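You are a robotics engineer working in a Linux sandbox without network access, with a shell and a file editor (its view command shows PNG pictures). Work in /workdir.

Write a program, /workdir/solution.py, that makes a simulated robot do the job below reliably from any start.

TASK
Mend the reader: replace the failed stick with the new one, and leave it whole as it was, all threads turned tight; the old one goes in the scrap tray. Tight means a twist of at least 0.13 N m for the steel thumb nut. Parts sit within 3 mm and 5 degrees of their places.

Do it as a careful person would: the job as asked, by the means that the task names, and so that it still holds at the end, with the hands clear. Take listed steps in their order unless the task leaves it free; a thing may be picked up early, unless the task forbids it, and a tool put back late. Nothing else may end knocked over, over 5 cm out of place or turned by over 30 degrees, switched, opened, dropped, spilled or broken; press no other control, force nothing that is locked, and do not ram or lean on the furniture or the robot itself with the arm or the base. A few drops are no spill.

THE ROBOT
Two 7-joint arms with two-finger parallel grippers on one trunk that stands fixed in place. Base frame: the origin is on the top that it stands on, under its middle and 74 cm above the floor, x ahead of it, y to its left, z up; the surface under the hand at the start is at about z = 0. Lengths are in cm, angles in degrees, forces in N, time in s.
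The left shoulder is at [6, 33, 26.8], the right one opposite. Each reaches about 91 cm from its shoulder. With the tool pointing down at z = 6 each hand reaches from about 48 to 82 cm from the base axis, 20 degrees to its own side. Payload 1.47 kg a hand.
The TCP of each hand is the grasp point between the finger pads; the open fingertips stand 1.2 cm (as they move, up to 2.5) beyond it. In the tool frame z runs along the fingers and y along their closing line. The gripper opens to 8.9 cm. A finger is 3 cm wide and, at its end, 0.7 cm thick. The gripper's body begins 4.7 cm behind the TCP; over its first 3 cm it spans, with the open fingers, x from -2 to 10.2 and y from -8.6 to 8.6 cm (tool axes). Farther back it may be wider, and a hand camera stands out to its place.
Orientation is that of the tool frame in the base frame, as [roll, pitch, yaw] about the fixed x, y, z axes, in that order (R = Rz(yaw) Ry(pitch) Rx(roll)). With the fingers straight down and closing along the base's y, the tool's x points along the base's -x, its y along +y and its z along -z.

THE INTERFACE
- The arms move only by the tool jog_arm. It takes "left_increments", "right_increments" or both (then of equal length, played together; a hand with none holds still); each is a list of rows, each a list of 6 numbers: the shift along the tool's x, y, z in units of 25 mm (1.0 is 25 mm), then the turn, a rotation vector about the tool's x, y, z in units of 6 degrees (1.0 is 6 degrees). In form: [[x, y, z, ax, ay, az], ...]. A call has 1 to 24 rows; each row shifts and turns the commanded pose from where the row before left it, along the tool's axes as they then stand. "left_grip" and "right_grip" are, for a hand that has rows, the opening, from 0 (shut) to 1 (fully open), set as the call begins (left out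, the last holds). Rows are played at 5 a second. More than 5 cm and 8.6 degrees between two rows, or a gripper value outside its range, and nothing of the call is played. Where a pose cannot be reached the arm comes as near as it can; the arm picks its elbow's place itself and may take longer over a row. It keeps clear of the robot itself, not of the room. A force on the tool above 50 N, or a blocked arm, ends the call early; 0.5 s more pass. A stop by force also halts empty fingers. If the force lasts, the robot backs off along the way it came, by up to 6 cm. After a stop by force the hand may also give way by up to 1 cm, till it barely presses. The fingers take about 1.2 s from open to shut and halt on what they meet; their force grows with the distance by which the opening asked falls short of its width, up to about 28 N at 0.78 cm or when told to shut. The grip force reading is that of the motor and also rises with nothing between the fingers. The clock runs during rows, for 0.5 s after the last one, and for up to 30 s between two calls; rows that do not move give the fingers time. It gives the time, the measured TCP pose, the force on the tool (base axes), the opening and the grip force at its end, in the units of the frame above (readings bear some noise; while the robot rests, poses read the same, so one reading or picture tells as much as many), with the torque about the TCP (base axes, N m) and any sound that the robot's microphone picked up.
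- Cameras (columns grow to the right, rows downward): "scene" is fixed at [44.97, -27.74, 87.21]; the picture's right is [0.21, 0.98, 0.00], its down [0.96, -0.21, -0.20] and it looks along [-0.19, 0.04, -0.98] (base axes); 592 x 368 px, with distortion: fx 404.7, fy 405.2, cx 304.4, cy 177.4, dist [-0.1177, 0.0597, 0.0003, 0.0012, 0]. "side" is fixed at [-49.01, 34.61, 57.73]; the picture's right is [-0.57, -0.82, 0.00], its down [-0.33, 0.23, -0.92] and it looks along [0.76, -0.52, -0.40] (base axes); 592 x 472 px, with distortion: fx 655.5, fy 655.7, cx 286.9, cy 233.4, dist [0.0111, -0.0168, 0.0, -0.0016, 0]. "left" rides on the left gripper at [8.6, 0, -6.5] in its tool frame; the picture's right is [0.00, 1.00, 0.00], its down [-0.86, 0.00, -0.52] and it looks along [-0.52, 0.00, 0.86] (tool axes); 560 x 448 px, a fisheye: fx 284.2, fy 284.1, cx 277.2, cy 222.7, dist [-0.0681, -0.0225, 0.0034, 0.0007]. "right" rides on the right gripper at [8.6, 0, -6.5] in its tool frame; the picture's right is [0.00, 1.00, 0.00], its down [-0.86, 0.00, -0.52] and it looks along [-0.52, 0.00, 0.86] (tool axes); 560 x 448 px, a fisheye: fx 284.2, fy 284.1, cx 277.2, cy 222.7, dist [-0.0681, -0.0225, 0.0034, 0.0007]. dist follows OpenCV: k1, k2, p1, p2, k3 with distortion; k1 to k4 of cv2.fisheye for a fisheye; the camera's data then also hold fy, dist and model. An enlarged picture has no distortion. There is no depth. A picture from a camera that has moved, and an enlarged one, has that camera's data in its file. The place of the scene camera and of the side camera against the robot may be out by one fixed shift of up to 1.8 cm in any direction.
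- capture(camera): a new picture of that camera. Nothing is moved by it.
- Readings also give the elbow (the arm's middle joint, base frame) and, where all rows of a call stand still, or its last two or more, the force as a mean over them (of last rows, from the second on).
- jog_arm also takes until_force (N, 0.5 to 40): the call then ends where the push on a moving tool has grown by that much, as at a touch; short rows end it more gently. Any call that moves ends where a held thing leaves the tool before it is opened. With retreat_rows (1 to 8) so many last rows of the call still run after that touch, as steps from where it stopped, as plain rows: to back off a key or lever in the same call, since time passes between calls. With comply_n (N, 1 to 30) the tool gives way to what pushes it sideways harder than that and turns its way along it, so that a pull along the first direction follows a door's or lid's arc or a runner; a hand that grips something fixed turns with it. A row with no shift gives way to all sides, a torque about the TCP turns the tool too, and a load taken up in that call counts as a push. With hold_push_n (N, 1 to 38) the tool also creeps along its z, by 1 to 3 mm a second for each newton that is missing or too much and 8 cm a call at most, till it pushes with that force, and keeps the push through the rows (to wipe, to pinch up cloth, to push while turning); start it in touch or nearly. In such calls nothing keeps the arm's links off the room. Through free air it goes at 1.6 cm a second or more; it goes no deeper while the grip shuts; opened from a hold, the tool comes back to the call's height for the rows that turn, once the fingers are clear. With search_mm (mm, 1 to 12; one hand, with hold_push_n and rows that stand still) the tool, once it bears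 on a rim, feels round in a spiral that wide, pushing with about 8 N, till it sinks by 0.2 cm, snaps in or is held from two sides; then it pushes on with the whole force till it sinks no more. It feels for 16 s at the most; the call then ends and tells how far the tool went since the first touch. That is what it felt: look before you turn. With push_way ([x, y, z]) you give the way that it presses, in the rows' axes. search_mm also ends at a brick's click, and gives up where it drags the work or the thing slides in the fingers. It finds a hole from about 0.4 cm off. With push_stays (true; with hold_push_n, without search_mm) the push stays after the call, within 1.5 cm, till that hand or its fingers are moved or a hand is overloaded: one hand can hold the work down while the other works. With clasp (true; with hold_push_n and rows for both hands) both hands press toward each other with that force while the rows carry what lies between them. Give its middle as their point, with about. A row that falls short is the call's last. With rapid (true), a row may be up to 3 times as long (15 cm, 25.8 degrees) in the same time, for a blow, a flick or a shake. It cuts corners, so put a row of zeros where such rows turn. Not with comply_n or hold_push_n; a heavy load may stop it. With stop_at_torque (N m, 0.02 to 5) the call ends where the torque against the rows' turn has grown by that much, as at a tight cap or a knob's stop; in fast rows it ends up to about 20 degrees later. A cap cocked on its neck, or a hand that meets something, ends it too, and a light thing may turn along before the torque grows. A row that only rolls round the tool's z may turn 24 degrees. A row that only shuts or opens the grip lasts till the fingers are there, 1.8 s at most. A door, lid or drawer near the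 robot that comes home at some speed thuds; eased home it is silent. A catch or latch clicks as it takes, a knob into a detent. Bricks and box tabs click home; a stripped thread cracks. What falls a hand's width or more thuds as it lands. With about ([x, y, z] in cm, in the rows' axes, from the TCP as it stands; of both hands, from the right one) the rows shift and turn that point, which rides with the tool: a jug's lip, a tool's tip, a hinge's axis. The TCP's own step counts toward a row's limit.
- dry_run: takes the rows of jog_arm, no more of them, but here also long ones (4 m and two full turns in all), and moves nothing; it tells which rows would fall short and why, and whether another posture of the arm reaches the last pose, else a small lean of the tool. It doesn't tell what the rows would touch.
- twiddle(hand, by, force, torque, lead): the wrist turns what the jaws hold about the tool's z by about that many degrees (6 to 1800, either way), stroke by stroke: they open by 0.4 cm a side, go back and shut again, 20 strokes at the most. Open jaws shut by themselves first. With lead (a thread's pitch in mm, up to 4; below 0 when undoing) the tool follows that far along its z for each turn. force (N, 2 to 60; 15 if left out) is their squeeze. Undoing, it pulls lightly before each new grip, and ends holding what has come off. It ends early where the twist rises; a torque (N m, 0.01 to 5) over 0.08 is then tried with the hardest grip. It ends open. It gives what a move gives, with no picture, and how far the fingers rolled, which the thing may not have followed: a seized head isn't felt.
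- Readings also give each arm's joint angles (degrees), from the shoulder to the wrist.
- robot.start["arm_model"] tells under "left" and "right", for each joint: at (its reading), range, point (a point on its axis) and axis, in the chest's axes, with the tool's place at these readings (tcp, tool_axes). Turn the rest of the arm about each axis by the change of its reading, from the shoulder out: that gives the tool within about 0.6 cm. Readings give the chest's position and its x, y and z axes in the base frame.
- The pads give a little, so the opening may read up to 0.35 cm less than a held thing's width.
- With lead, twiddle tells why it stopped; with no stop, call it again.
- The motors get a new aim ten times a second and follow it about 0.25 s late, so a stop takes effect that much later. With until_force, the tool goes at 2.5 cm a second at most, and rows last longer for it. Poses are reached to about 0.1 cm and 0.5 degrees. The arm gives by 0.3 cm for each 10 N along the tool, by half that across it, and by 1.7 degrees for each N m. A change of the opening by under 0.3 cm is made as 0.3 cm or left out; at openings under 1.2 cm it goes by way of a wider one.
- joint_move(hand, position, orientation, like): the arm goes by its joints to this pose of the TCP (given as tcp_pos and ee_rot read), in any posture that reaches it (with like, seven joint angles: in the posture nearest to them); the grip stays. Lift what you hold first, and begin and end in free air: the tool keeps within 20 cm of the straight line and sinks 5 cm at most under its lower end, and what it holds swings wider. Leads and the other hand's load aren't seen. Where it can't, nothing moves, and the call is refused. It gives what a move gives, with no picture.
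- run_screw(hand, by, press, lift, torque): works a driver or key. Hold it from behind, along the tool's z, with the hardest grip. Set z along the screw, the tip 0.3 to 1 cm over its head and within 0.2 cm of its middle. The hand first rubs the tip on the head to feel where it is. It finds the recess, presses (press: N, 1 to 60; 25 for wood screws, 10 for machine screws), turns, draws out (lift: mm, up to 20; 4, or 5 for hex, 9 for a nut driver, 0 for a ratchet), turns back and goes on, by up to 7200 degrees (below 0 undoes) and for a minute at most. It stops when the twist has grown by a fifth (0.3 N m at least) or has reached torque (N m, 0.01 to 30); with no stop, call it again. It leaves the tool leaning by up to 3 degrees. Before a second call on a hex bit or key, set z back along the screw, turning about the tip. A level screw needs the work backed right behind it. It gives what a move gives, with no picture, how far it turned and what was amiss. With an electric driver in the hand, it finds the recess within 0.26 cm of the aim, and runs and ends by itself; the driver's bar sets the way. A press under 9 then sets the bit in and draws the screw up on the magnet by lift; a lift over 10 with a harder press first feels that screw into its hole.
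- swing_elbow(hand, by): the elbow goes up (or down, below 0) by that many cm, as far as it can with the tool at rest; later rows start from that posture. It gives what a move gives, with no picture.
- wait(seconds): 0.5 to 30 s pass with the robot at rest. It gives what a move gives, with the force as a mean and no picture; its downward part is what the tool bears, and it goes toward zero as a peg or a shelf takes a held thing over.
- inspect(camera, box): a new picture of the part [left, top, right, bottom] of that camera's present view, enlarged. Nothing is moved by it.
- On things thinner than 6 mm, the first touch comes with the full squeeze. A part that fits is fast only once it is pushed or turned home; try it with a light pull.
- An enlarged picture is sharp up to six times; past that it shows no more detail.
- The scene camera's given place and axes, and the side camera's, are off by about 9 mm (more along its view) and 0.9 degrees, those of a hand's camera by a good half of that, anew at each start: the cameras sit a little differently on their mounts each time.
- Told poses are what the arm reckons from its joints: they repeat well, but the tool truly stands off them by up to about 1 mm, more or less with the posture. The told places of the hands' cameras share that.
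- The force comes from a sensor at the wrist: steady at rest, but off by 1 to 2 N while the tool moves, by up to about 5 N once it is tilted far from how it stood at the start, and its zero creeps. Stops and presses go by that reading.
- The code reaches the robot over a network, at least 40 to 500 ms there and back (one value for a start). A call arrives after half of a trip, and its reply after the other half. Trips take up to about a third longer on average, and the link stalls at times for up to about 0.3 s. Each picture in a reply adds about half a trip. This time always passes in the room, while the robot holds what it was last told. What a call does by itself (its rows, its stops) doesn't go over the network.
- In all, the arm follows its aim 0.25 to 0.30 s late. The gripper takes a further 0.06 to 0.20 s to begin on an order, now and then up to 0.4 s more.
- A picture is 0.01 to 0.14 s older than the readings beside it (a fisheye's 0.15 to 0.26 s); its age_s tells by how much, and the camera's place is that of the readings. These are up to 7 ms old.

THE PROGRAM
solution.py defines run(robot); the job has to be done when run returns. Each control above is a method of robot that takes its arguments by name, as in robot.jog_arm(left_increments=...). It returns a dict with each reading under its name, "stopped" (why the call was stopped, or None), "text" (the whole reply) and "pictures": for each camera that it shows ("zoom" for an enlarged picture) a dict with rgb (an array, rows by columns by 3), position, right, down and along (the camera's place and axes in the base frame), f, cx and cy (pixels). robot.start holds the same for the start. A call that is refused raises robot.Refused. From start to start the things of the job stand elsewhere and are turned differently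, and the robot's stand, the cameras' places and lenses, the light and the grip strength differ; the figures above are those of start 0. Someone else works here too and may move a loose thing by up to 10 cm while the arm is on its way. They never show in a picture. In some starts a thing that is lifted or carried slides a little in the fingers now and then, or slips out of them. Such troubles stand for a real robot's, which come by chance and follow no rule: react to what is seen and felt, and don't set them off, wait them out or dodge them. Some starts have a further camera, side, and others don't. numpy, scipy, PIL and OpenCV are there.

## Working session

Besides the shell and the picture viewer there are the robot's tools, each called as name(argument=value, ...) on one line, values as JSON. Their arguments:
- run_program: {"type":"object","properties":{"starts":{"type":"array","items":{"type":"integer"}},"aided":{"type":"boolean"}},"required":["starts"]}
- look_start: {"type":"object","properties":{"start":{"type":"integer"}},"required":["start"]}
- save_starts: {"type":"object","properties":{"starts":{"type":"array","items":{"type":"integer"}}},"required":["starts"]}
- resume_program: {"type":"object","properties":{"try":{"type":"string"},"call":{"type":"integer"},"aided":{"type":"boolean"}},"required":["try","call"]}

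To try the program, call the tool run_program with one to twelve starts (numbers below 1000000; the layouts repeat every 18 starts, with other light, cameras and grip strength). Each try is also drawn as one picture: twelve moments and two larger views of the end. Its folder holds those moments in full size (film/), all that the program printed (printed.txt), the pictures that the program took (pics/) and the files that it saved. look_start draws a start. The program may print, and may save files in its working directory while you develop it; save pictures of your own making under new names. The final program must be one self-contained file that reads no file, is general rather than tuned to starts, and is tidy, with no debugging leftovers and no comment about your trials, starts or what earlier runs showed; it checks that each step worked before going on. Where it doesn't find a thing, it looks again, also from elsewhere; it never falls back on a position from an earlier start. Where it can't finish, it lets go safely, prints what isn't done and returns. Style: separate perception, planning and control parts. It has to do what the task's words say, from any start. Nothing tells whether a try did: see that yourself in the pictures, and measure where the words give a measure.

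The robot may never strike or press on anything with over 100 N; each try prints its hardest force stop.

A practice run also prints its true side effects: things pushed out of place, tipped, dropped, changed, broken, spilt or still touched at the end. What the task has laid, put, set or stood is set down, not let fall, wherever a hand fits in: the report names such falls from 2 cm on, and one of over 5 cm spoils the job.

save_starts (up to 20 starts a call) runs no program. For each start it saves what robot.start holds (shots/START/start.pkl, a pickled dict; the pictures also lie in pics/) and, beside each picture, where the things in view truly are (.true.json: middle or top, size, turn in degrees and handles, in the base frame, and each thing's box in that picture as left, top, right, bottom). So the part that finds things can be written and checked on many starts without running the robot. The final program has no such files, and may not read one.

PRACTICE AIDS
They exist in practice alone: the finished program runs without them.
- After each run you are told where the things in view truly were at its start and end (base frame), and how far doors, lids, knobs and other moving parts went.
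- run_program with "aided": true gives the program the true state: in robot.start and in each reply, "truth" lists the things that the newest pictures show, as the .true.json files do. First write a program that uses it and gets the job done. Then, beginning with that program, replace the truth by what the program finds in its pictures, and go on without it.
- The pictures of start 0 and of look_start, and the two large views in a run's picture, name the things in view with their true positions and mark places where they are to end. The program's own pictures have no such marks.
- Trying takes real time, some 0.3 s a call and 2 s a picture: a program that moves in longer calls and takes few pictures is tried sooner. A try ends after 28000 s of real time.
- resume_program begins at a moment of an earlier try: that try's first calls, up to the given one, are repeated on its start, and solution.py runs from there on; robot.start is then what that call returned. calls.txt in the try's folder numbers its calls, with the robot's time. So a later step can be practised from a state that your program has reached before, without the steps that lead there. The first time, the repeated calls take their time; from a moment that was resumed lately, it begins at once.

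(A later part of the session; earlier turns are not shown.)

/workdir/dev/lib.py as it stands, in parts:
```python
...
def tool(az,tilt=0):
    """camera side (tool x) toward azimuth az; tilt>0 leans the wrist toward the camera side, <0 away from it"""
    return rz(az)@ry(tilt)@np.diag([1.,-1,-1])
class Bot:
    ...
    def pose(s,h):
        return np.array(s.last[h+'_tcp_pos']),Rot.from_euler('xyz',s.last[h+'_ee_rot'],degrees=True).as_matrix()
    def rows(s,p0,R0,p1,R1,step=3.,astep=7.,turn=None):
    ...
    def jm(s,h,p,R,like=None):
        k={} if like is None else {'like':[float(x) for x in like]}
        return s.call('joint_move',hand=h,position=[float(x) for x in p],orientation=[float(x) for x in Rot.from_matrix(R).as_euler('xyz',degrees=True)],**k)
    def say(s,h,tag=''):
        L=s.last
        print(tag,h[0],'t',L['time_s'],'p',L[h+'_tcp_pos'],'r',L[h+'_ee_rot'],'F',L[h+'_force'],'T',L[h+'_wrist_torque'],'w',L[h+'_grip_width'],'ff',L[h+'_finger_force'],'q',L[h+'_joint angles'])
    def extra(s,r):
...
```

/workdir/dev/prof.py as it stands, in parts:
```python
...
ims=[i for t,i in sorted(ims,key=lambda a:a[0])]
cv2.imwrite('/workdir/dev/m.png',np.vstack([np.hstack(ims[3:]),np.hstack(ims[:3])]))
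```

```bash
cd /workdir; cat > src/00_head.py <<'EOF'
"""Mends the M.2 stick reader: takes it apart, swaps the stick and builds it up again.

Lengths are in cm, angles in degrees, forces in N.  Poses are 4 x 4 matrices in the
robot's base frame.  The file has five parts: geometry, part models, perception,
planning and control; the job itself is at the end.
"""
import itertools

import cv2
import numpy as np
from scipy.spatial.transform import Rotation

HANDS = ("left", "right")


class Failure(Exception):
    """A step did not work."""


# ======================================================================================
# Geometry
# ======================================================================================

def shift(x=0.0, y=0.0, z=0.0):
    pose = np.eye(4)
    pose[:3, 3] = x, y, z
    return pose


def turn(x=0.0, y=0.0, z=0.0):
    """The pose of a rotation vector given in degrees."""
    pose = np.eye(4)
    pose[:3, :3] = Rotation.from_rotvec(np.radians([x, y, z])).as_matrix()
    return pose


def flat(x, y, z, yaw):
    return shift(x, y, z) @ turn(z=yaw)


def nudge(pose, step):
    """The pose moved by [x, y, z, ax, ay, az] along and about its own axes."""
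    return pose @ shift(*step[:3]) @ turn(*step[3:])


def inverse(pose):
    back = np.eye(4)
    back[:3, :3] = pose[:3, :3].T
    back[:3, 3] = -pose[:3, :3].T @ pose[:3, 3]
    return back


def between(start, end):
    """The step that nudges one pose into another."""
    change = inverse(start) @ end
    return np.r_[change[:3, 3], np.degrees(Rotation.from_matrix(change[:3, :3]).as_rotvec())]


def apart(first, second):
    """Distance and angle between two poses."""
    step = between(first, second)
    return np.linalg.norm(step[:3]), np.linalg.norm(step[3:])


def carry(pose, points):
    return np.asarray(points, float) @ pose[:3, :3].T + pose[:3, 3]


def place_of(pose):
    return pose[:3, 3].copy()


def yaw_of(pose):
    return np.degrees(np.arctan2(pose[1, 0], pose[0, 0]))


def lean_of(pose):
    """Angle between the pose's z and the vertical."""
    return np.degrees(np.arccos(np.clip(pose[2, 2], -1, 1)))


def raised(pose, height):
    return shift(z=height) @ pose


def wrap(angle):
    return (angle + 180) % 360 - 180


def unit(vectors):
    return vectors / np.maximum(np.linalg.norm(vectors, axis=-1, keepdims=True), 1e-9)


def pointing_down(azimuth, tilt=0.0):
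    """A tool with its camera toward the azimuth; tilt > 0 leans the wrist to that side."""
    return turn(z=azimuth) @ turn(y=tilt) @ turn(x=180)


def rectangle(x0, x1, half):
    return np.array([[x0, -half], [x1, -half], [x1, half], [x0, half]], float)


def polygon(x, y, radius, sides=16, phase=0.0):
    angles = np.radians(phase) + np.arange(sides) * 2 * np.pi / sides
    return np.c_[x + radius * np.cos(angles), y + radius * np.sin(angles)]


class Solid:
    """A convex body, as the half spaces normal . point <= offset."""

    def __init__(self, normals, offsets):
        self.normals, self.offsets = normals, offsets

    @classmethod
    def prism(cls, outline, bottom, top):
        sides = np.roll(outline, -1, 0) - outline
        normals = unit(np.c_[sides[:, 1], -sides[:, 0], np.zeros(len(sides))])
        offsets = (normals[:, :2] * outline).sum(1)
        return cls(np.vstack([normals, [0, 0, 1], [0, 0, -1]]), np.r_[offsets, top, -bottom])

    @classmethod
    def box(cls, x, y, z):
        return cls(np.vstack([np.eye(3), -np.eye(3)]),
                   np.array([x[1], y[1], z[1], -x[0], -y[0], -z[0]], float))

    def moved(self, pose):
        normals = self.normals @ pose[:3, :3].T
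        return Solid(normals, self.offsets + normals @ pose[:3, 3])

    def grown(self, margin):
        return Solid(self.normals, self.offsets + margin)

    def distance(self, points):
        """A lower bound of each point's distance; below 0 inside."""
        return (points @ self.normals.T - self.offsets).max(-1)

    def hides(self, points, eye):
        """Whether the body lies between each point and the eye."""
        near = points @ self.normals.T - self.offsets + 0.004
        far = self.normals @ eye - self.offsets + 0.004
        slope = far - near
        crossing = -near / np.where(np.abs(slope) < 1e-9, 1e-9, slope)
        enters = np.where(slope < 0, crossing, 0).max(1)
        leaves = np.where(slope >= 0, crossing, 1).min(1)
        return np.maximum(enters, 0) < np.minimum(leaves, 1)


EOF
cat > src/20_vision.py <<'EOF'
# ======================================================================================
# Perception
# ======================================================================================

def camera_pose(picture):
    pose = np.eye(4)
    axes = np.column_stack([picture["right"], picture["down"], picture["along"]])
    pose[:3, :3] = Rotation.from_matrix(axes).as_matrix()
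    pose[:3, 3] = picture["position"]
    return pose


class View:
    """A picture, the camera that took it and the bodies that may stand in its way."""

    def __init__(self, picture, pose, screens=(), tool=None):
        self.lens = {key: value for key, value in picture.items() if key != "rgb"}
        self.rgb = np.ascontiguousarray(picture["rgb"])
        self.pose, self.screens, self.tool = pose, list(screens), tool
        self.size = np.array(self.rgb.shape[1::-1])
        self.smooth = cv2.GaussianBlur(self.rgb.astype(np.float32), (0, 0), 1.0)

    @property
    def eye(self):
        return self.pose[:3, 3]

    def project(self, points):
        return project(self.lens, self.pose, points)

    def scale(self, point):
        """Pixels for each cm at this point."""
        return self.lens["f"] / np.linalg.norm(point - self.eye)

    def sees(self, points, solids=(), border=3):
        pixels = self.project(points)
        seen = ((pixels > border) & (pixels < self.size - 1 - border)).all(1)
        seen &= unit(points - self.eye) @ self.pose[:3, 2] > 0.45
        for solid in itertools.chain(solids, self.screens):
            seen[seen] = ~solid.hides(points[seen], self.eye)
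        return seen

    def colours(self, pixels):
        """The smoothed colours at an array of pixels of shape (rows, columns, 2)."""
        return cv2.remap(self.smooth, pixels.astype(np.float32), None, cv2.INTER_LINEAR,
                         borderMode=cv2.BORDER_REPLICATE)


def project(lens, pose, points):
    local = (points - pose[:3, 3]) @ pose[:3, :3]
    xy = local[..., :2] / np.maximum(local[..., 2:], 1e-3)
    model, k = lens.get("model"), lens.get("dist")
    if model == "fisheye":
        radius = np.maximum(np.linalg.norm(xy, axis=-1, keepdims=True), 1e-9)
        angle = np.arctan(radius)
        xy = xy / radius * angle * np.polyval([k[3], k[2], k[1], k[0], 1], angle ** 2)
    elif k is not None:
        x, y = xy[..., 0], xy[..., 1]
        square = np.minimum(x * x + y * y, 4.0)
        gain = np.polyval([k[4], k[1], k[0], 1], square)
        xy = np.stack([x * gain + 2 * k[2] * x * y + k[3] * (square + 2 * x * x),
                       y * gain + k[2] * (square + 2 * y * y) + 2 * k[3] * x * y], -1)
    return xy * [lens["f"], lens.get("fy", lens["f"])] + [lens["cx"], lens["cy"]]


class Outline:
    """The edge points of a shape that one view shows, and the picture's contrast across them."""

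    PITCH = 0.5     # pixels between the samples across an edge

    def __init__(self, view, shape, pose, reach, others=()):
        points, tangents, weights = shape.edges_for(carry(inverse(pose), view.eye))
        world = carry(pose, points)
        solids = [solid.moved(pose) for solid in shape.solids] + list(others)
        seen = view.sees(world, solids)
        self.view, self.points, self.weights = view, points[seen], weights[seen]
        self.share = weights[seen].sum() / weights.sum()
        self.pixels = view.project(world[seen])
        along = unit(view.project(world[seen] + 0.01 * tangents[seen] @ pose[:3, :3].T) - self.pixels)
        self.normals = np.c_[-along[:, 1], along[:, 0]]
        self.half = int(np.ceil((reach + 3) / self.PITCH))
        self.offsets = np.arange(-self.half, self.half + 1) * self.PITCH
        self.contrast = np.zeros((len(self.points), len(self.offsets)), np.float32)
        if len(self.points):
            across = self.pixels[:, None] + self.offsets[None, :, None] * self.normals[:, None]
            colours = np.mean([view.colours(across + step * along[:, None]) for step in (-2, 0, 2)], 0)
            slope = np.gradient(colours, self.PITCH, axis=1)
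            self.contrast = np.linalg.norm(slope, axis=2) / np.sqrt(3)

    def offsets_at(self, pose, camera=None):
        """How far each point lies across its edge, in pixels, for another pose or camera."""
        camera = self.view.pose if camera is None else camera
        pixels = project(self.view.lens, camera, carry(pose, self.points))
        return ((pixels - self.pixels) * self.normals).sum(1)

    def rates(self, pose):
        """The change of those offsets with each of the pose's six steps."""
        here = self.offsets_at(pose)
        return np.column_stack([(self.offsets_at(nudge(pose, 0.01 * axis)) - here) / 0.01
                                for axis in np.eye(6)])

    def ridges(self, width):
        """Near 1 on an edge of the picture, falling off within that many pixels."""
        strength = self.contrast / (self.contrast + 3.0) * self.peaks()
        span = int(2 * width / self.PITCH) + 1
        spread = np.zeros_like(strength)
        padded = np.pad(strength, ((0, 0), (span, span)))
        for k in range(-span, span + 1):
            fade = np.exp(-0.5 * (k * self.PITCH / width) ** 2)
            spread = np.maximum(spread, fade * padded[:, span + k:span + k + strength.shape[1]])
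        return spread

    def peaks(self):
        c = self.contrast
        found = np.zeros(c.shape, bool)
        found[:, 1:-1] = (c[:, 1:-1] >= c[:, :-2]) & (c[:, 1:-1] > c[:, 2:]) & (c[:, 1:-1] > 1.2)
        return found

    def nearest_edges(self, offsets, width):
        """For each point the offset of the likeliest edge near it, and that edge's strength."""
        c, rows = self.contrast, np.arange(len(self.contrast))
        merit = np.sqrt(c) * self.peaks() * np.exp(-0.5 * ((self.offsets - offsets[:, None]) / width) ** 2)
        best = np.clip(merit.argmax(1), 1, c.shape[1] - 2)
        before, peak, after = c[rows, best - 1], c[rows, best], c[rows, best + 1]
        fine = 0.5 * (before - after) / np.minimum(before - 2 * peak + after, -1e-6)
        strength = np.where(merit[rows, best] > 0.02, peak / (peak + 3.0), 0)
        return self.offsets[best] + np.clip(fine, -1, 1) * self.PITCH, strength


class Fit:
    """A shape's pose, the share of its edges that was in view and the share of those found."""

    def __init__(self, pose, seen=0.0, found=0.0):
        self.pose, self.seen, self.found = pose, seen, found


def best_on_grid(outlines, pose, spans, count):
    """The pose within the spans of its six steps that puts the most points on edges."""
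    axes = [np.linspace(-span, span, count) if span else [0.0] for span in spans]
    steps = np.array(list(itertools.product(*axes)), np.float32)
    score = np.zeros(len(steps))
    for outline in outlines:
        rates = outline.rates(pose).astype(np.float32)
        cell = np.sqrt(((rates * np.array(spans) / (count - 1)) ** 2).sum(1).mean())
        ridges = outline.ridges(max(cell, 1.0)) * outline.weights[:, None]
        index = np.rint(rates @ steps.T / outline.PITCH).astype(np.int32) + outline.half
        score += np.take_along_axis(ridges, np.clip(index, 0, 2 * outline.half), 1).sum(0)
    return nudge(pose, steps[score.argmax()])


def robust_weights(misses, strength, width):
    return strength / (1 + (misses / (0.5 * width)) ** 2) ** 2


def fit_shape(views, shape, guess, spans, slack=(0, 0, 0, 0, 0, 0), others=()):
    """Finds a shape near a guess.

    spans: how far to search along the guess's six steps (three of them at most).
    slack: how far the remaining steps are likely to be off.
    """
    def outlines_at(pose, lengths):
        reach = np.hypot(np.linalg.norm(lengths[:3]), np.radians(max(lengths[3:])) * shape.radius)
        made = [Outline(view, shape, pose, 5 + 1.3 * reach * view.scale(place_of(pose)), others)
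                for view in views]
        return [outline for outline in made if len(outline.points) >= 8]

    pose, spans = guess, np.array(spans, float)
    for lengths in (spans, spans / 4):
        outlines = outlines_at(pose, lengths)
        if not outlines:
            return Fit(guess)
        pose = best_on_grid(outlines, pose, lengths, 17)
    outlines = outlines_at(pose, np.zeros(6))
    if not outlines:
        return Fit(guess)
    prior = 1 / np.maximum(np.maximum(spans, slack), 1e-5) ** 2
    for width in (3.0, 2.5, 2.0, 1.5, 1.5, 1.2):
        normal, pull = np.diag(prior), -prior * between(guess, pose)
        for outline in outlines:
            offsets, rates = outline.offsets_at(pose), outline.rates(pose)
            edges, strength = outline.nearest_edges(offsets, width)
            weights = 0.3 * outline.weights * robust_weights(edges - offsets, strength, width)
            normal = normal + rates.T @ (rates * weights[:, None])
            pull = pull + rates.T @ (weights * (edges - offsets))
        pose = nudge(pose, np.linalg.solve(normal, pull))
    found = total = 0.0
    for outline in outlines:
        offsets = outline.offsets_at(pose)
        tolerance = max(1.0, 0.03 * outline.view.scale(place_of(pose)))
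        edges, strength = outline.nearest_edges(offsets, tolerance)
        found += outline.weights[(np.abs(edges - offsets) < tolerance) & (strength > 0.35)].sum()
        total += outline.weights.sum()
    return Fit(pose, max(outline.share for outline in outlines), found / total)


def fit_mount(views, shape, poses, mount):
    """A hand camera's pose on its tool, from views of one shape at rest.

    poses: the shape's pose as each view alone gives it with the mount as it stands.
    """
    matches = []
    for view, pose in zip(views, poses):
        outline = Outline(view, shape, pose, 4)
        edges, strength = outline.nearest_edges(np.zeros(len(outline.points)), 1.5)
        matches.append((outline, edges, outline.weights * robust_weights(edges, strength, 1.5)))
    start = flat(*np.mean([place_of(pose)[:2] for pose in poses], 0), 0, yaw_of(poses[0]))

    def unpack(x):
        return nudge(mount, x[:6]), nudge(start, [x[6], x[7], 0, 0, 0, x[8]])

    def misses(x):
        camera, pose = unpack(x)
        return np.concatenate([np.sqrt(weights) * (outline.offsets_at(pose, outline.view.tool @ camera) - edges)
                               for outline, edges, weights in matches])

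    x = np.zeros(9)
    for _ in range(5):
        here = misses(x)
        rates = np.column_stack([(misses(x + 0.01 * axis) - here) / 0.01 for axis in np.eye(9)])
        x = x - np.linalg.solve(rates.T @ rates + np.eye(9), rates.T @ here + x)
    return (*unpack(x), np.sqrt(np.mean(misses(x) ** 2)))


EOF
cat > dev/shapes0.py <<'EOF'
class Shape:
    """What the cameras can see of a part: edges, round rods, solids and coloured spots."""

    def __init__(self, spacing=0.2):
        self.spacing = spacing
        self.points, self.tangents, self.weights = np.zeros((0, 3)), np.zeros((0, 3)), np.zeros(0)
        self.rods, self.solids, self.spots = [], [], []

    @property
    def radius(self):
        return np.linalg.norm(self.points[:, :2], axis=1).max()

    def _add(self, points, tangents, weight):
        self.points = np.vstack([self.points, points])
        self.tangents = np.vstack([self.tangents, tangents])
        self.weights = np.r_[self.weights, np.full(len(points), weight)]

    def line(self, start, end, weight=1.0, trim=0.1):
        start, end = np.array(start, float), np.array(end, float)
        length, way = np.linalg.norm(end - start), unit(end - start)
        count = max(2, round((length - 2 * trim) / self.spacing))
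        steps = trim + (np.arange(count) + 0.5) / count * (length - 2 * trim)
        self._add(start + steps[:, None] * way, np.tile(way, (count, 1)), weight)

    def loop(self, outline, z, weight=1.0, trim=0.1, sides=None):
        for side in range(len(outline)) if sides is None else sides:
            self.line([*outline[side], z], [*outline[(side + 1) % len(outline)], z], weight, trim)

    def circle(self, x, y, z, radius, weight=1.0):
        ring = polygon(0, 0, 1, max(16, round(2 * np.pi * radius / self.spacing)), 4)
        self._add(np.c_[[x, y] + radius * ring, np.full(len(ring), z)],
                  np.c_[-ring[:, 1], ring[:, 0], np.zeros(len(ring))], weight)

    def rod(self, x, y, radius, bottom, top, weight=1.0):
        self.rods.append((np.array([x, y]), radius, bottom, top, weight))
        self.solids.append(Solid.prism(polygon(x, y, radius - 0.005), bottom, top))

    def block(self, outline, bottom, top):
        self.solids.append(Solid.prism(outline, bottom, top))

    def edges_for(self, eye):
        """All edge points with their tangents and weights; a rod's sides depend on the eye."""
        points, tangents, weights = [self.points], [self.tangents], [self.weights]
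        for middle, radius, bottom, top, weight in self.rods:
            toward = eye[:2] - middle
            if weight and np.linalg.norm(toward) > 4 * radius:
                heights = np.linspace(bottom + 0.1, top - 0.1, 8)
                for side in (-1, 1):
                    angle = np.arctan2(toward[1], toward[0]) + side * np.arccos(radius / np.linalg.norm(toward))
                    foot = middle + radius * np.array([np.cos(angle), np.sin(angle)])
                    points.append(np.c_[np.tile(foot, (8, 1)), heights])
                    tangents.append(np.tile([0.0, 0.0, 1.0], (8, 1)))
                    weights.append(np.full(8, weight))
        return np.vstack(points), np.vstack(tangents), np.concatenate(weights)

    def add(self, other, pose, edges=True):
        """Takes in another shape that stands upright at this pose."""
        if edges:
            self.points = np.vstack([self.points, carry(pose, other.points)])
            self.tangents = np.vstack([self.tangents, other.tangents @ pose[:3, :3].T])
            self.weights = np.r_[self.weights, other.weights]
            for middle, radius, bottom, top, weight in other.rods:
                self.rods.append((carry(pose, [*middle, 0])[:2], radius, bottom + pose[2, 3], top + pose[2, 3], weight))
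        self.solids += [solid.moved(pose) for solid in other.solids]
        return self
EOF
cat > dev/measure.py <<'EOF'
import sys,pickle
exec(open('/workdir/src/00_head.py').read()); exec(open('/workdir/dev/shapes0.py').read()); exec(open('/workdir/src/20_vision.py').read())
np.set_printoptions(precision=3,suppress=True,linewidth=170)
def toolpose(st,h):
    T=shift(*st[h+'_tcp_pos']); T[:3,:3]=Rotation.from_euler('xyz',st[h+'_ee_rot'],degrees=True).as_matrix(); return T
def tipz(w): return 1.2+np.sqrt(5.5**2-(w/2-.9)**2)-4.2
def screens(T,w):
    t=tipz(w); out=[]
    for s in (1,-1):
        out.append(Solid.box((-1.6,1.6),sorted((s*w/2,s*(w/2+.75))),(t-4.7,t)))
        out.append(Solid.box((-1.,1.),sorted((s*w/2,s*(w/2+2.))),(t-5.5,t-1.15)))
    return [o.grown(.3).moved(T) for o in out]
def load(run):
    return {s['tag']:s for s in pickle.load(open(f'/workdir/runs/{run}/shots.pkl','rb'))}
def mkview(s,mount=None):
    h=s['cam']; T=toolpose(s['state'],h)
    if mount is None: mount=inverse(T)@camera_pose(s['pic'])
    return View(s['pic'],T@mount,screens(T,s['state'][h+'_grip_width']),T)
def draw(view,shape,pose,k=1.6,name=''):
    o=Outline(view,shape,pose,3); im=cv2.resize(view.rgb[:,:,::-1],None,fx=k,fy=k,interpolation=cv2.INTER_CUBIC)
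    if len(o.points):
        e,s=o.nearest_edges(np.zeros(len(o.points)),1.5)
        for p,ee,ss in zip(o.pixels,e,s):
            cv2.circle(im,tuple(int(v) for v in ((p+.5)*k-.5)*16),20,(0,255,0) if abs(ee)<1 and ss>.35 else (0,0,255),-1,cv2.LINE_AA,4)
    cv2.putText(im,name,(3,14),0,.5,(0,255,255),1)
    return im
def sheet(ims,cols,out='/workdir/dev/m.png'):
    h=max(i.shape[0] for i in ims); w=max(i.shape[1] for i in ims)
    ims=[np.pad(i,((0,h-i.shape[0]),(0,w-i.shape[1]),(0,0))) for i in ims]
    while len(ims)%cols: ims.append(np.zeros_like(ims[0]))
    cv2.imwrite(out,np.vstack([np.hstack(ims[i:i+cols]) for i in range(0,len(ims),cols)]))
EOF
cat > dev/m1.py <<'EOF'
exec(open('/workdir/dev/measure.py').read())
S=load('008_start1')
M=[between(np.eye(4),inverse(toolpose(s['state'],s['cam']))@camera_pose(s['pic'])) for s in S.values()]
print(np.mean(M,0),np.std(M,0))
D=dict(plate_x=9.4,plate_y=3.3,plate_z=1.1,top_x=5.6,top_y=2.4,top_z=5.0,fan=1.8,ear_x=9.,ear_y=1.3,ear_z=2.9,sink_y=2.2,nut_r=1.05,nut_z=4.0,bore=.3)
def build(D):
    s=Shape()
    s.loop(rectangle(-D['plate_x'],D['plate_x'],D['plate_y']),D['plate_z']); s.block(rectangle(-D['plate_x'],D['plate_x'],D['plate_y']),0,D['plate_z'])
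    s.loop(rectangle(-D['top_x'],D['top_x'],D['top_y']),D['top_z'],trim=.2); s.block(rectangle(-D['top_x'],D['top_x'],D['top_y']),2.6,D['top_z'])
    s.loop(rectangle(-D['fan'],D['fan'],D['fan']),D['top_z'])
    s.loop(rectangle(-D['ear_x'],D['ear_x'],D['ear_y']),D['ear_z'],trim=.2); s.block(rectangle(-D['ear_x'],D['ear_x'],D['ear_y']),2.6,D['ear_z'])
    s.loop(rectangle(-9,9,D['sink_y']),2.6,trim=.2); s.block(rectangle(-9,9,D['sink_y']),2.2,2.6)
    for x in (-8,8):
        s.circle(x,0,D['nut_z'],D['nut_r']); s.circle(x,0,D['nut_z'],D['bore']); s.block(polygon(x,0,1.05),2.9,D['nut_z'])
    return s
sh=build(D); ims=[]
import time
for t in ['gz0','gz1','gz3','gz4','gz6','gz2']:
    v=mkview(S[t]); t0=time.time()
    f=fit_shape([v],sh,flat(32.9,-3.1,0,-117),(1,1,0,0,0,3),(0,0,.5,1,1,0)); print(t,between(flat(32.9,-3.1,0,-117),f.pose),f.seen,f.found,time.time()-t0)
    ims.append(draw(v,sh,f.pose,1.15,t))
sheet(ims,3)
EOF
python3 dev/m1.py
```

```text
[  8.637   0.013  -6.438 -24.418 -24.408  87.545] [0.061 0.035 0.059 0.156 0.075 0.082]
gz0 [-0.345  0.13   0.02   0.046  0.605  0.252] 0.6659877800407332 0.4877675840978593 0.26934337615966797
gz1 [0.493 0.202 0.089 0.025 0.279 0.108] 0.6486761710794298 0.5463108320251178 0.08601760864257812
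gz3 [ 0.429  0.27  -0.067  1.12  -0.276  0.255] 0.5570264765784114 0.49177330895795246 0.06426215171813965
gz4 [-0.311 -0.109 -0.033 -0.977  0.103  0.182] 0.5539714867617108 0.49816176470588236 0.0629584789276123
gz6 [ 0.258 -0.082  0.102 -0.423  0.002  0.002] 0.1975560081466395 0.4639175257731959 0.036633968353271484
gz2 [-0.017 -0.159 -0.013  0.121 -0.317  0.23 ] 0.20061099796334012 0.4263959390862944 0.038985252380371094
```

View /workdir/dev/m.png

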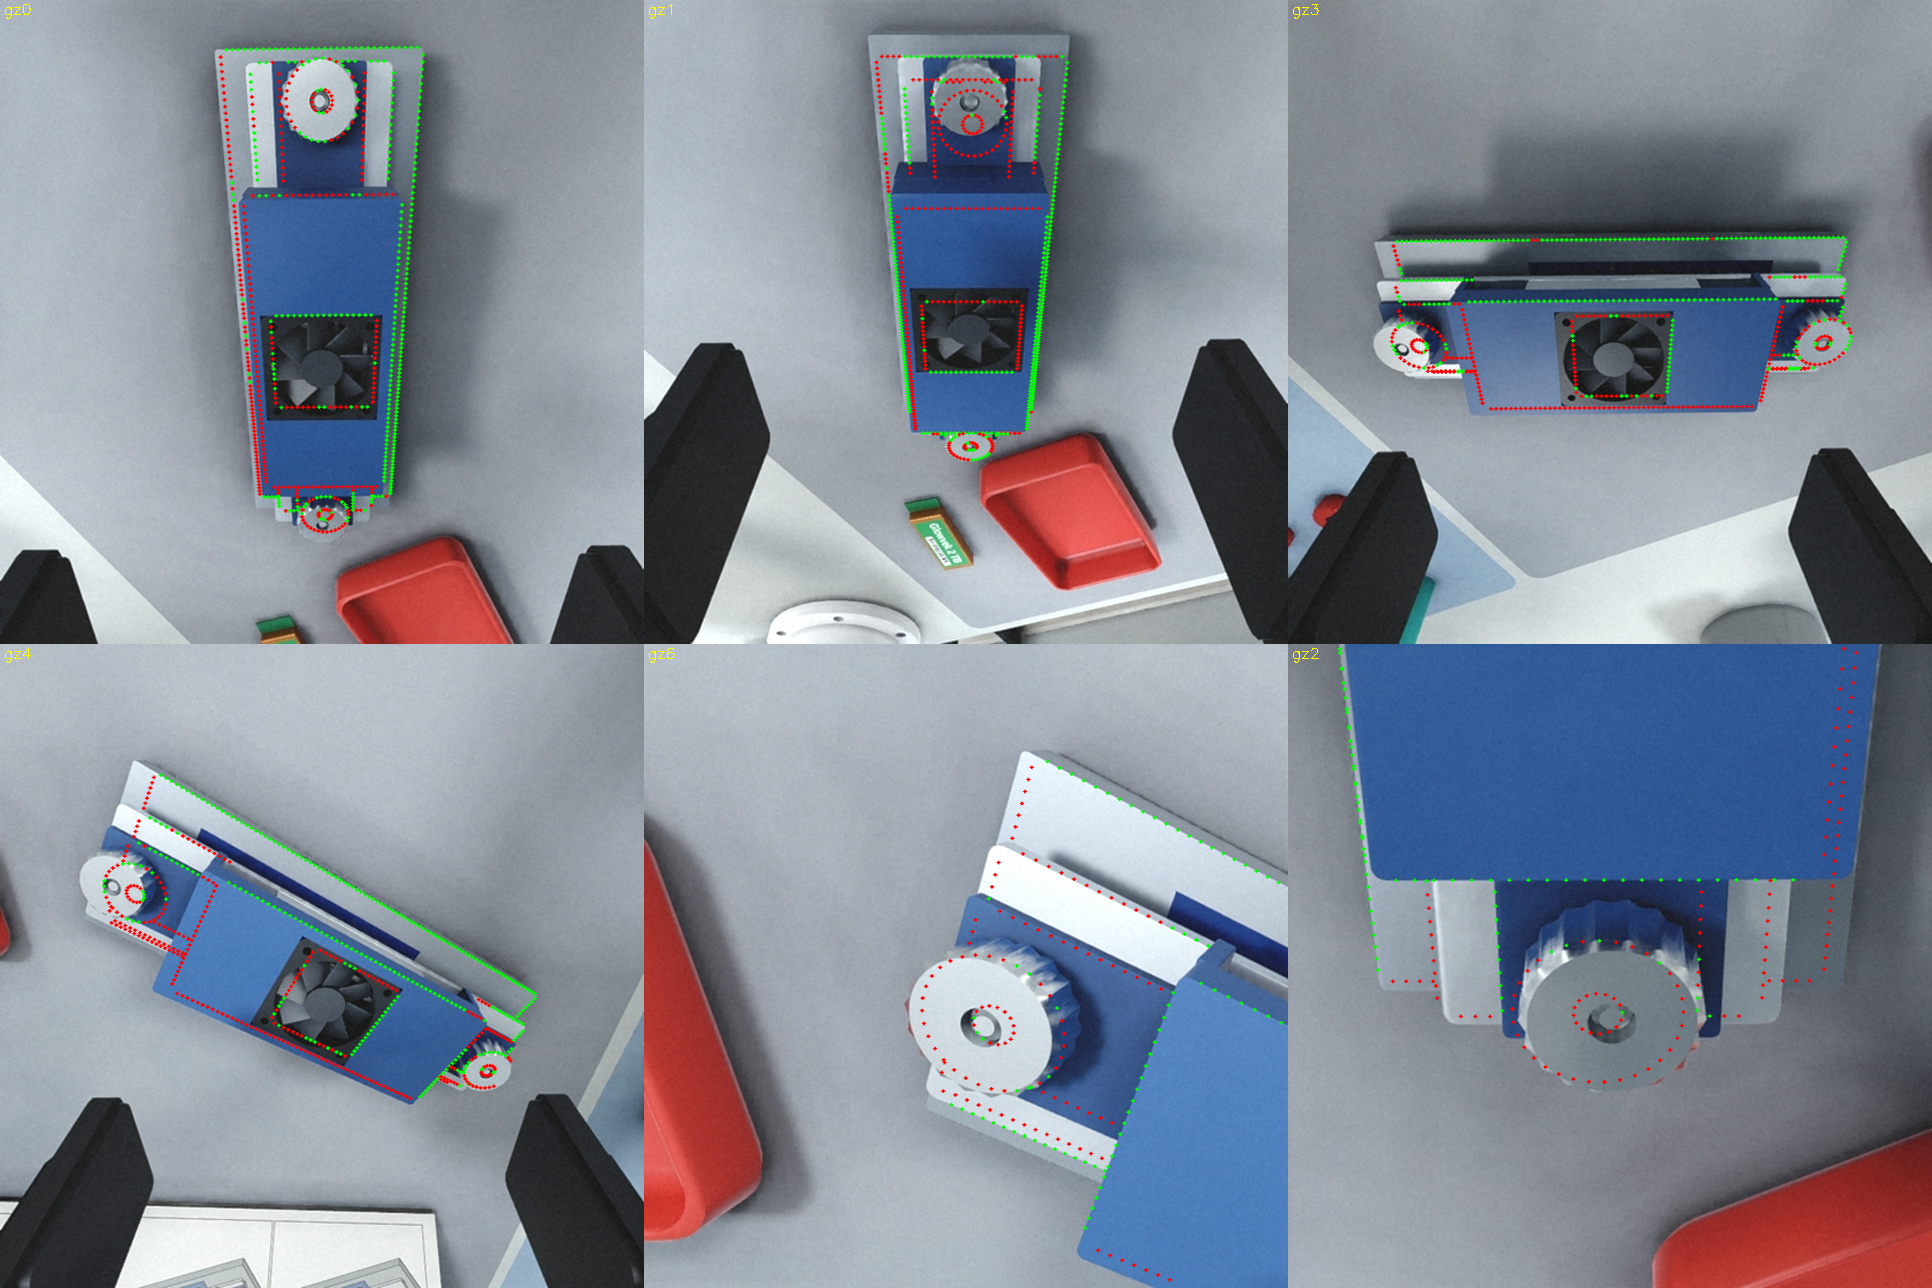

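```bash
cd /workdir; python3 - <<'EOF'
import re
s=open('src/20_vision.py').read()
s=s.replace('''    pose, spans = guess, np.array(spans, float)
    for lengths in (spans, spans / 4):
        outlines = outlines_at(pose, lengths)
        if not outlines:
            return Fit(guess)
        pose = best_on_grid(outlines, pose, lengths, 17)
''','''    pose, spans = guess, np.array(spans, float)
    count = 17 if np.count_nonzero(spans) <= 3 else 11
    for lengths in (spans, spans / 3, spans / 9):
        outlines = outlines_at(pose, lengths)
        if not outlines:
            return Fit(guess)
        pose = best_on_grid(outlines, pose, lengths, count)
''').replace('(three of them at most)','(four of them at most)')
open('src/20_vision.py','w').write(s)
EOF
cat >> dev/measure.py <<'EOF'
def adjust(obs,build,D,free,mounts,poses,widths=(6,4,3,2,1.5,1.5),fixmount=False,verbose=True):
    """obs: list of (view, mountkey, shapekey, posekey); build(D)->dict of shapes; joint fit of dims, mounts, flat poses"""
    from scipy.optimize import least_squares
    D=dict(D); mounts=dict(mounts); poses=dict(poses); mk=[] if fixmount else list(mounts); pk=list(poses)
    for width in widths:
        shapes=build(D); M=[]
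        for v,m,sk,p in obs:
            v.pose=v.tool@mounts[m]; sh=shapes[sk]
            o=Outline(v,sh,poses[p],3*width); eye=carry(inverse(poses[p]),v.eye)
            allp=sh.edges_for(eye)[0]; idx=np.array([np.argmin(np.abs(allp-q).sum(1)) for q in o.points],int)
            e,s=o.nearest_edges(np.zeros(len(idx)),width); M.append((o,idx,eye,e,np.sqrt(robust_weights(e,s,2*width)*o.weights)))
        def unpack(x):
            d=dict(D); i=0
            for k in free: d[k]+=x[i]; i+=1
            ms=dict(mounts)
            for k in mk: ms[k]=nudge(mounts[k],x[i:i+6]); i+=6
            ps={}
            for k in pk: ps[k]=nudge(poses[k],[x[i],x[i+1],0,0,0,x[i+2]]); i+=3
            return d,ms,ps
        def res(x):
            d,ms,ps=unpack(x); shs=build(d); out=[]
            for (v,m,sk,p),(o,idx,eye,e,w) in zip(obs,M):
                pts=shs[sk].edges_for(eye)[0]
                if len(pts)!=len(shapes[sk].edges_for(eye)[0]): pts=shapes[sk].edges_for(eye)[0]
                o.points=pts[idx]; out.append(w*(o.offsets_at(ps[p],v.tool@ms[m])-e))
            return np.r_[np.concatenate(out),3*x]
        n=len(free)+6*len(mk)+3*len(pk); x=np.zeros(n); r0=res(x)
        J=np.column_stack([(res(1e-4*a)-r0)/1e-4 for a in np.eye(n)]); C=np.linalg.inv(J.T@J); x=-C@J.T@r0
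        D,mounts,poses=unpack(x); rms=np.sqrt(np.mean((r0+J@x)**2))
    if verbose:
        print('rms',rms); print({k:f'{D[k]:.3f}({np.sqrt(C[i,i]):.3f})' for i,k in enumerate(free)})
        for k in pk: print('pose',k,place_of(poses[k]),round(yaw_of(poses[k]),2))
    for v,m,sk,p in obs: v.pose=v.tool@mounts[m]
    return D,mounts,poses
EOF
python3 - <<'EOF'
s=open('/workdir/dev/m1.py').read()
s=s[:s.index("sh=build(D)")]+'''
D.update(fan=2.0)
sh=build(D); ims=[]
tags=['gz0','gz1','gz3','gz4','gz5','gz6','gz2']
M0=inverse(toolpose(S['gz0']['state'],'right'))@camera_pose(S['gz0']['pic'])
V=[mkview(S[t],M0) for t in tags]; P=[]
for t,v in zip(tags,V):
    f=fit_shape([v],sh,flat(32.9,-3.1,0,-117),(1,1,1,0,0,2),(0,0,0,1,1,0)); print(t,between(flat(32.9,-3.1,0,-117),f.pose),f.seen,f.found); P.append(f.pose)
M,pose,rms=fit_mount(V[:5],sh,P[:5],M0); print(between(M0,M),place_of(pose),yaw_of(pose),rms)
D,ms,ps=adjust([(v,'r','a','p') for v in V],lambda D:{'a':build(D)},D,[k for k in D if k not in('top_z',)],{'r':M},{'p':pose})
print(between(M0,ms['r'])); pickle.dump(ms['r'],open('/workdir/dev/mount_r1.pkl','wb'))
sheet([draw(v,build(D),ps['p'],1.15,t) for t,v in zip(tags,V) if t!='gz5'],3)
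'''
open('/workdir/dev/m1.py','w').write(s)
EOF
python3 dev/m1.py
```

```text
[  8.637   0.013  -6.438 -24.418 -24.408  87.545] [0.061 0.035 0.059 0.156 0.075 0.082]
gz0 [-0.306  0.01   0.636 -0.35   0.002  0.081] 0.6666666666666666 0.8393939393939394
gz1 [-0.194  0.063  0.651 -0.329  0.084  0.27 ] 0.6505050505050505 0.8618012422360248
gz3 [ 0.107  0.212  0.641 -0.181  0.284  0.068] 0.5606060606060606 0.8162162162162162
gz4 [ 0.123 -0.223  0.759  0.247 -0.207  0.3  ] 0.5474747474747474 0.7915129151291513
gz5 [ 0.119 -0.102  0.771  0.297 -0.15   0.249] 0.5434343434343434 0.7936802973977695
gz6 [ 0.113 -0.115  0.651  0.321 -0.537  0.245] 0.1898989898989899 0.5691489361702128
gz2 [-0.248 -0.052  0.749 -0.011 -0.253  0.329] 0.19696969696969696 0.7282051282051282
[-0.11  -0.296  0.736 -0.448  0.247  0.334] [32.923 -3.127  0.   ] -117.00366823272272 0.6717911969180955
rms 0.44255186184519185
{'plate_x': '9.360(0.005)', 'plate_y': '3.275(0.002)', 'plate_z': '1.232(0.008)', 'top_x': '5.574(0.003)', 'top_y': '2.394(0.002)', 'fan': '1.998(0.003)', 'ear_x': '9.014(0.007)', 'ear_y': '1.413(0.003)', 'ear_z': '2.794(0.011)', 'sink_y': '2.187(0.003)', 'nut_r': '1.002(0.002)', 'nut_z': '4.031(0.005)', 'bore': '0.283(0.003)'}
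pose p [32.929 -3.111  0.   ] -117.33
[-0.045 -0.278  0.78  -0.418  0.06   0.572]
```

View /workdir/dev/m.png

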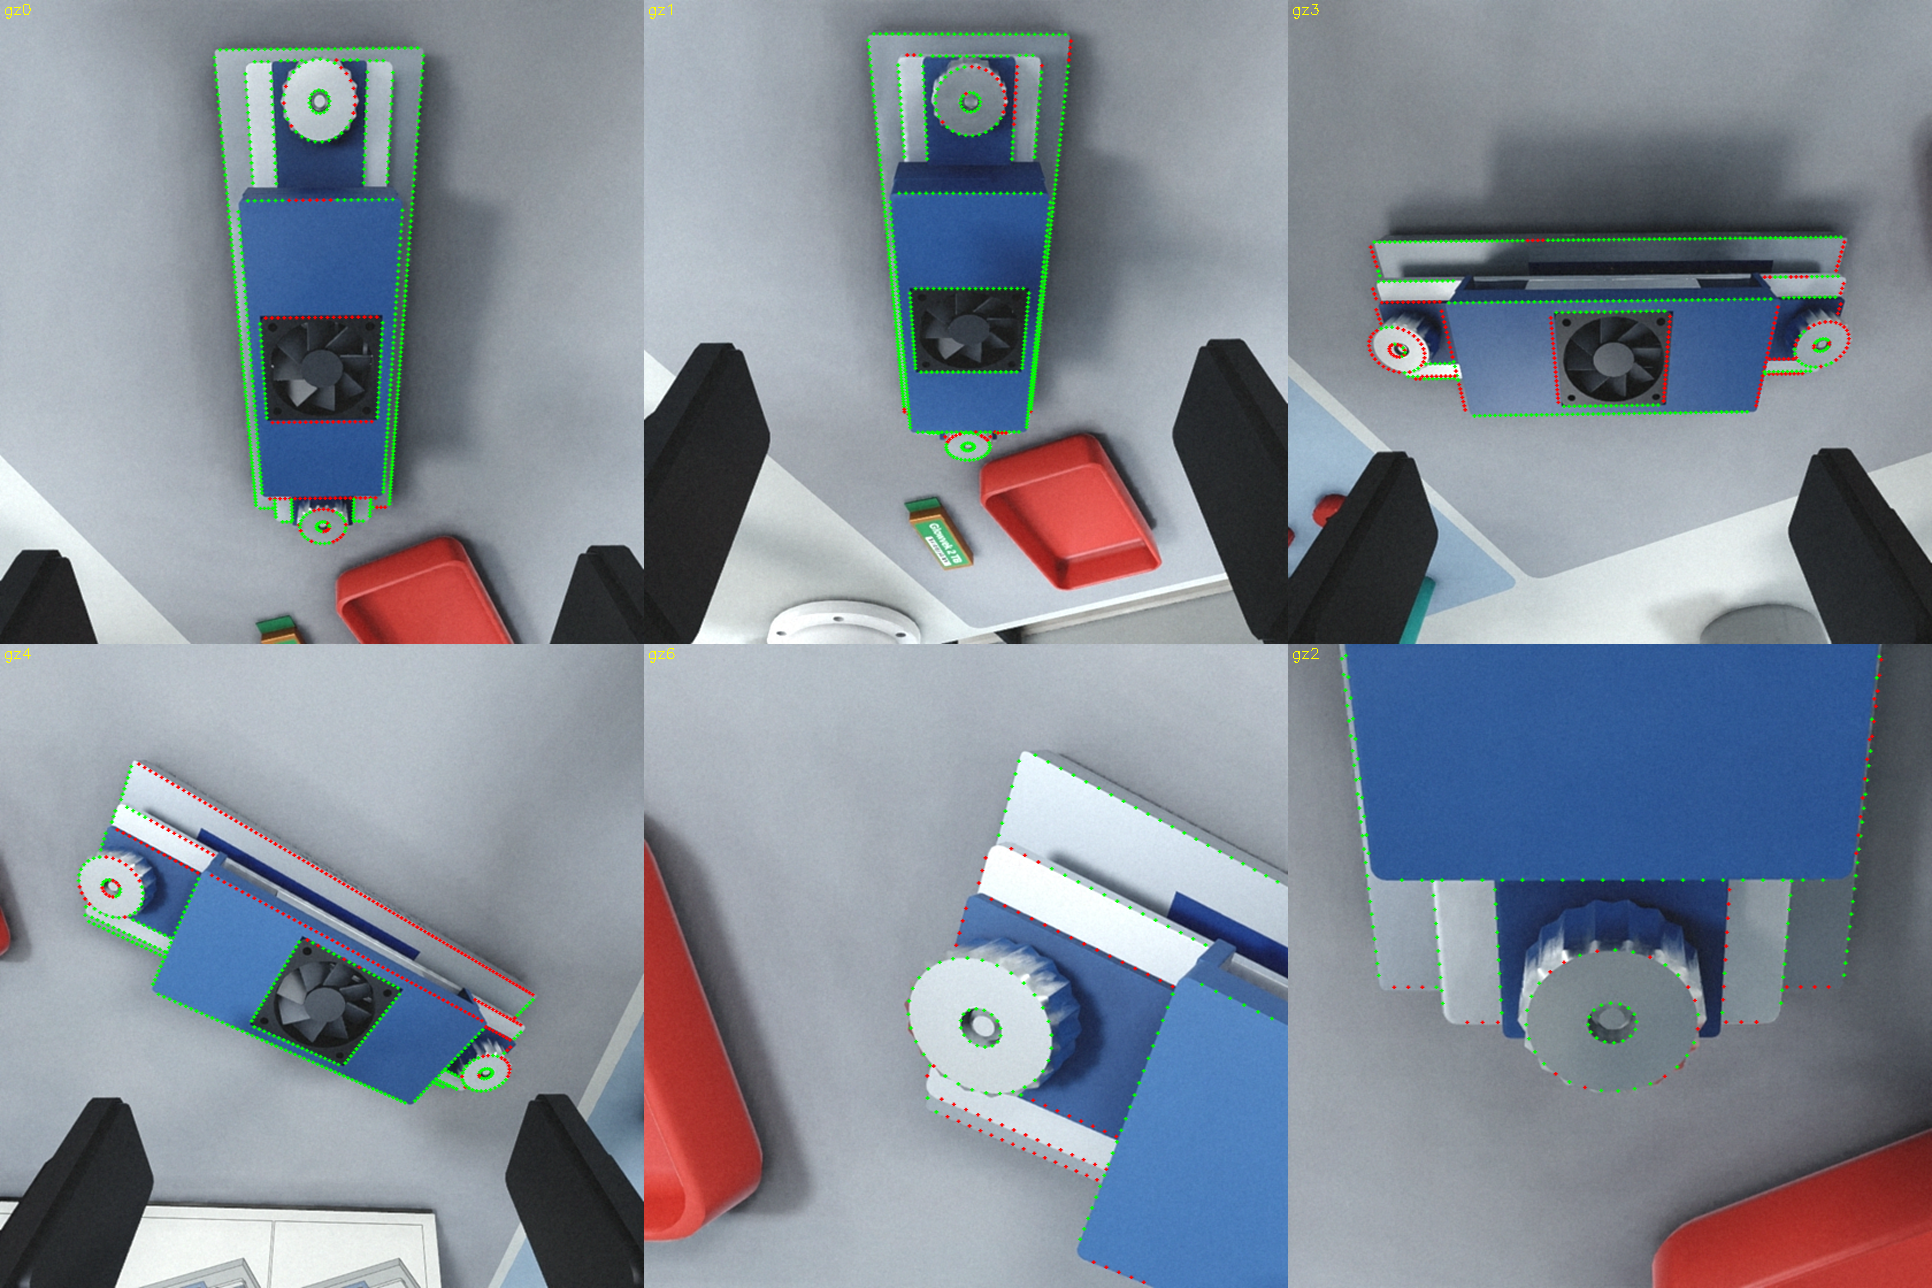

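```bash
cd /workdir; cat > dev/m2.py <<'EOF'
exec(open('/workdir/dev/measure.py').read())
S=load('012_start1'); S8=load('008_start1'); S21=load('021_start1')
Mr=pickle.load(open('/workdir/dev/mount_r1.pkl','rb'))
D=dict(plate_x=9.4,plate_y=3.3,plate_z=1.2,top_x=5.6,top_y=2.4,top_z=5.0,fan=2.0,ear_x=9.,ear_y=1.4,ear_z=2.9,sink_y=2.2,sink_z=2.6,nut_r=1.0,nut_z=4.0,bore=.28,
 pcb0=-3.6,pcb1=6.0,pcb_y=2.2,hex=.6,stud=.25,tip=.15,tip_z=3.9,hole=.3,big=.85,big_x=4.15,fin_x=3.1,fin_z=3.9,plug_x=-4.15,plug_r=.7,plug_z=2.9,
 b0=-2.8,b1=3.95,b_y=1.1,b_z=2.2,tail=-3.8,tail_z=1.6,l0=-2.5,l1=3.6,l_y=.95,s0=3.95,s1=4.7,s_y=1.25,s_z=2.0,blk=.6,blk_z=1.45,blk_r=.27)
def parts(D):
    g=type('G',(),D); P={}
    s=P['base']=Shape()
    s.loop(rectangle(-g.plate_x,g.plate_x,g.plate_y),g.plate_z); s.block(rectangle(-g.plate_x,g.plate_x,g.plate_y),0,g.plate_z-.01)
    s.loop(rectangle(g.pcb0,g.pcb1,g.pcb_y),g.plate_z)
    for x in (-8,8):
        s.loop(polygon(x,0,g.hex,6,30),2.2,trim=.05); s.block(polygon(x,0,g.hex,6,30),1.2,2.2); s.rod(x,0,g.stud,2.9,3.75); s.block(polygon(x,0,.24),2.2,2.9); s.circle(x,0,g.tip_z,g.tip)
    s.loop(rectangle(g.s0,g.s1,g.s_y),g.s_z); s.block(rectangle(g.s0,g.s1,g.s_y),1.2,g.s_z)
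    r=rectangle(g.plug_x-g.blk,g.plug_x+g.blk,g.blk); s.loop(r,g.blk_z,trim=.15); s.block(r,1.2,g.blk_z); s.circle(g.plug_x,0,g.blk_z,g.blk_r)
    s=P['hood']=Shape()
    s.loop(rectangle(-g.top_x,g.top_x,g.top_y),g.top_z,trim=.2); s.block(rectangle(-g.top_x,g.top_x,g.top_y),2.6,g.top_z)
    s.loop(rectangle(-g.fan,g.fan,g.fan),g.top_z)
    r=rectangle(-g.ear_x,g.ear_x,g.ear_y); s.loop(r,g.ear_z,trim=.2); s.loop(r,2.6,trim=.2); s.block(r,2.6,g.ear_z)
    for x in (-8,8): s.circle(x,0,g.ear_z,g.hole)
    s=P['sink']=Shape()
    r=rectangle(-9,9,g.sink_y); s.loop(r,g.sink_z,trim=.2); s.loop(r,2.2,trim=.2); s.block(r,2.2,g.sink_z)
    for x in (-1,1): s.circle(8*x,0,g.sink_z,g.hole); s.circle(g.big_x*x,0,g.sink_z,g.big)
    s.block(rectangle(-g.fin_x,g.fin_x,2.1),2.6,g.fin_z)
    s=P['nut']=Shape(); s.circle(0,0,g.nut_z,g.nut_r); s.circle(0,0,g.nut_z,g.bore); s.block(polygon(0,0,1.),2.9,g.nut_z)
    s=P['plug']=Shape(); s.circle(g.plug_x,0,g.plug_z,g.plug_r); s.rod(g.plug_x,0,.75,1.6,2.85)
    s=P['stick']=Shape(); r=rectangle(g.b0,g.b1,g.b_y); s.loop(r,g.b_z); s.block(r,1.4,g.b_z)
    r=rectangle(g.tail,g.b0,1.1); s.loop(r,g.tail_z,sides=(0,2,3)); s.block(r,1.5,g.tail_z); s.loop(rectangle(g.l0,g.l1,g.l_y),g.b_z)
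    return P
def build(D):
    P=parts(D); I=np.eye(4); A=lambda *n: [s for s in [Shape()] if [s.add(P[k],I) for k in n]][0]
    return dict(full=A('base','sink','hood').add(P['nut'],shift(8)).add(P['nut'],shift(-8)),A=A('base','sink','hood'),B=A('base','sink','plug'),C=A('base','plug','stick'),E=A('base'))
if __name__=='__main__':
  R=flat(32.95,-3.1,0,-117.2); shs=build(D); obs=[]; mounts={}
  for src,tags,k in ((S8,['gz0','gz1','gz3','gz4'],'full'),(S,['A00','A10'],'A'),(S,['B00','B10'],'B'),(S,['C00','C10','C20','C21','C22','C30'],'C'),(S21,['S5','S7'],'E')):
    for t in tags:
        v=mkview(src[t],Mr if src is not S21 else None)
        f=fit_shape([v],shs[k],R,(.7,.7,.7,0,0,1) if src is S21 else (.3,.3,0,0,0,1),(0,0,.1,.2,.2,0)); print(t,between(R,f.pose),round(f.found,2))
        mounts[t]=inverse(v.tool)@R@inverse(f.pose)@v.pose; obs.append((v,t,k,'p'))
  free=[k for k in D if k not in('top_z','plate_x','ear_x','fin_x','fin_z')]
  D,ms,ps=adjust(obs,build,D,free,mounts,{'p':R},widths=(6,4,3,2,1.5))
  pickle.dump((D,ms,ps),open('/workdir/dev/m2.pkl','wb')); shs=build(D)
  sheet([draw(v,shs[k],ps['p'],1.1,t) for v,t,k,_ in obs if t in('B10','C00','C10','C20','C21','C22','C30','S5','S7')],3)
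EOF
time python3 dev/m2.py
```

```text
gz0 [ 0.039 -0.013 -0.127  0.021 -0.249 -0.175] 0.94
gz1 [ 0.101 -0.014 -0.077  0.017 -0.205  0.021] 0.92
gz3 [ 0.134 -0.072 -0.072 -0.158 -0.08  -0.225] 0.83
gz4 [ 0.004 -0.047  0.013  0.084  0.161 -0.032] 0.84
A00 [ 0.078  0.096 -0.063 -0.18  -0.04   0.438] 0.91
A10 [ 0.063  0.03  -0.101 -0.187 -0.032  0.683] 0.84
B00 [ 0.086  0.093 -0.033 -0.056 -0.06   0.391] 0.89
B10 [ 0.054  0.143 -0.011 -0.052 -0.02   0.335] 0.75
C00 [ 0.103  0.083 -0.053 -0.048 -0.169  0.558] 0.69
C10 [ 0.06   0.099 -0.082  0.014 -0.051  0.572] 0.66
C20 [ 0.122  0.11  -0.061 -0.152 -0.     0.456] 0.67
C21 [ 0.202  0.1   -0.049  0.022 -0.013  0.189] 0.57
C22 [ 0.171  0.196  0.009 -0.057 -0.022  0.212] 0.53
C30 [ 0.141  0.074 -0.011  0.019  0.019  0.692] 0.56
S5 [ 0.545 -0.131 -0.174 -0.004 -0.027  0.335] 0.59
S7 [ 0.227  0.14   0.692 -0.01   0.005  0.081] 0.6
rms 0.2800399798103445
{'plate_y': '3.300(0.002)', 'plate_z': '1.179(0.005)', 'top_x': '5.553(0.004)', 'top_y': '2.399(0.002)', 'fan': '1.998(0.002)', 'ear_y': '1.399(0.003)', 'ear_z': '2.888(0.008)', 'sink_y': '2.201(0.003)', 'sink_z': '2.587(0.006)', 'nut_r': '1.018(0.004)', 'nut_z': '3.983(0.008)', 'bore': '0.281(0.004)', 'pcb0': '-3.462(0.012)', 'pcb1': '6.086(0.010)', 'pcb_y': '2.400(0.002)', 'hex': '0.600(0.333)', 'stud': '0.248(0.005)', 'tip': '0.224(0.005)', 'tip_z': '3.822(0.010)', 'hole': '0.258(0.007)', 'big': '0.835(0.008)', 'big_x': '4.192(0.013)', 'plug_x': '-4.163(0.010)', 'plug_r': '0.722(0.333)', 'plug_z': '2.789(0.333)', 'b0': '-2.741(0.010)', 'b1': '4.007(0.009)', 'b_y': '1.097(0.002)', 'b_z': '2.151(0.007)', 'tail': '-3.725(0.013)', 'tail_z': '1.598(0.009)', 'l0': '-2.392(0.010)', 'l1': '3.615(0.009)', 'l_y': '0.950(0.333)', 's0': '4.147(0.016)', 's1': '4.779(0.010)', 's_y': '1.250(0.333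)', 's_z': '2.017(0.014)', 'blk': '0.600(0.333)', 'blk_z': '1.546(0.014)', 'blk_r': '0.246(0.010)'}
pose p [32.939 -3.015  0.   ] -117.1
real	0m11.567s
user	0m12.980s
sys	0m0.298s
```

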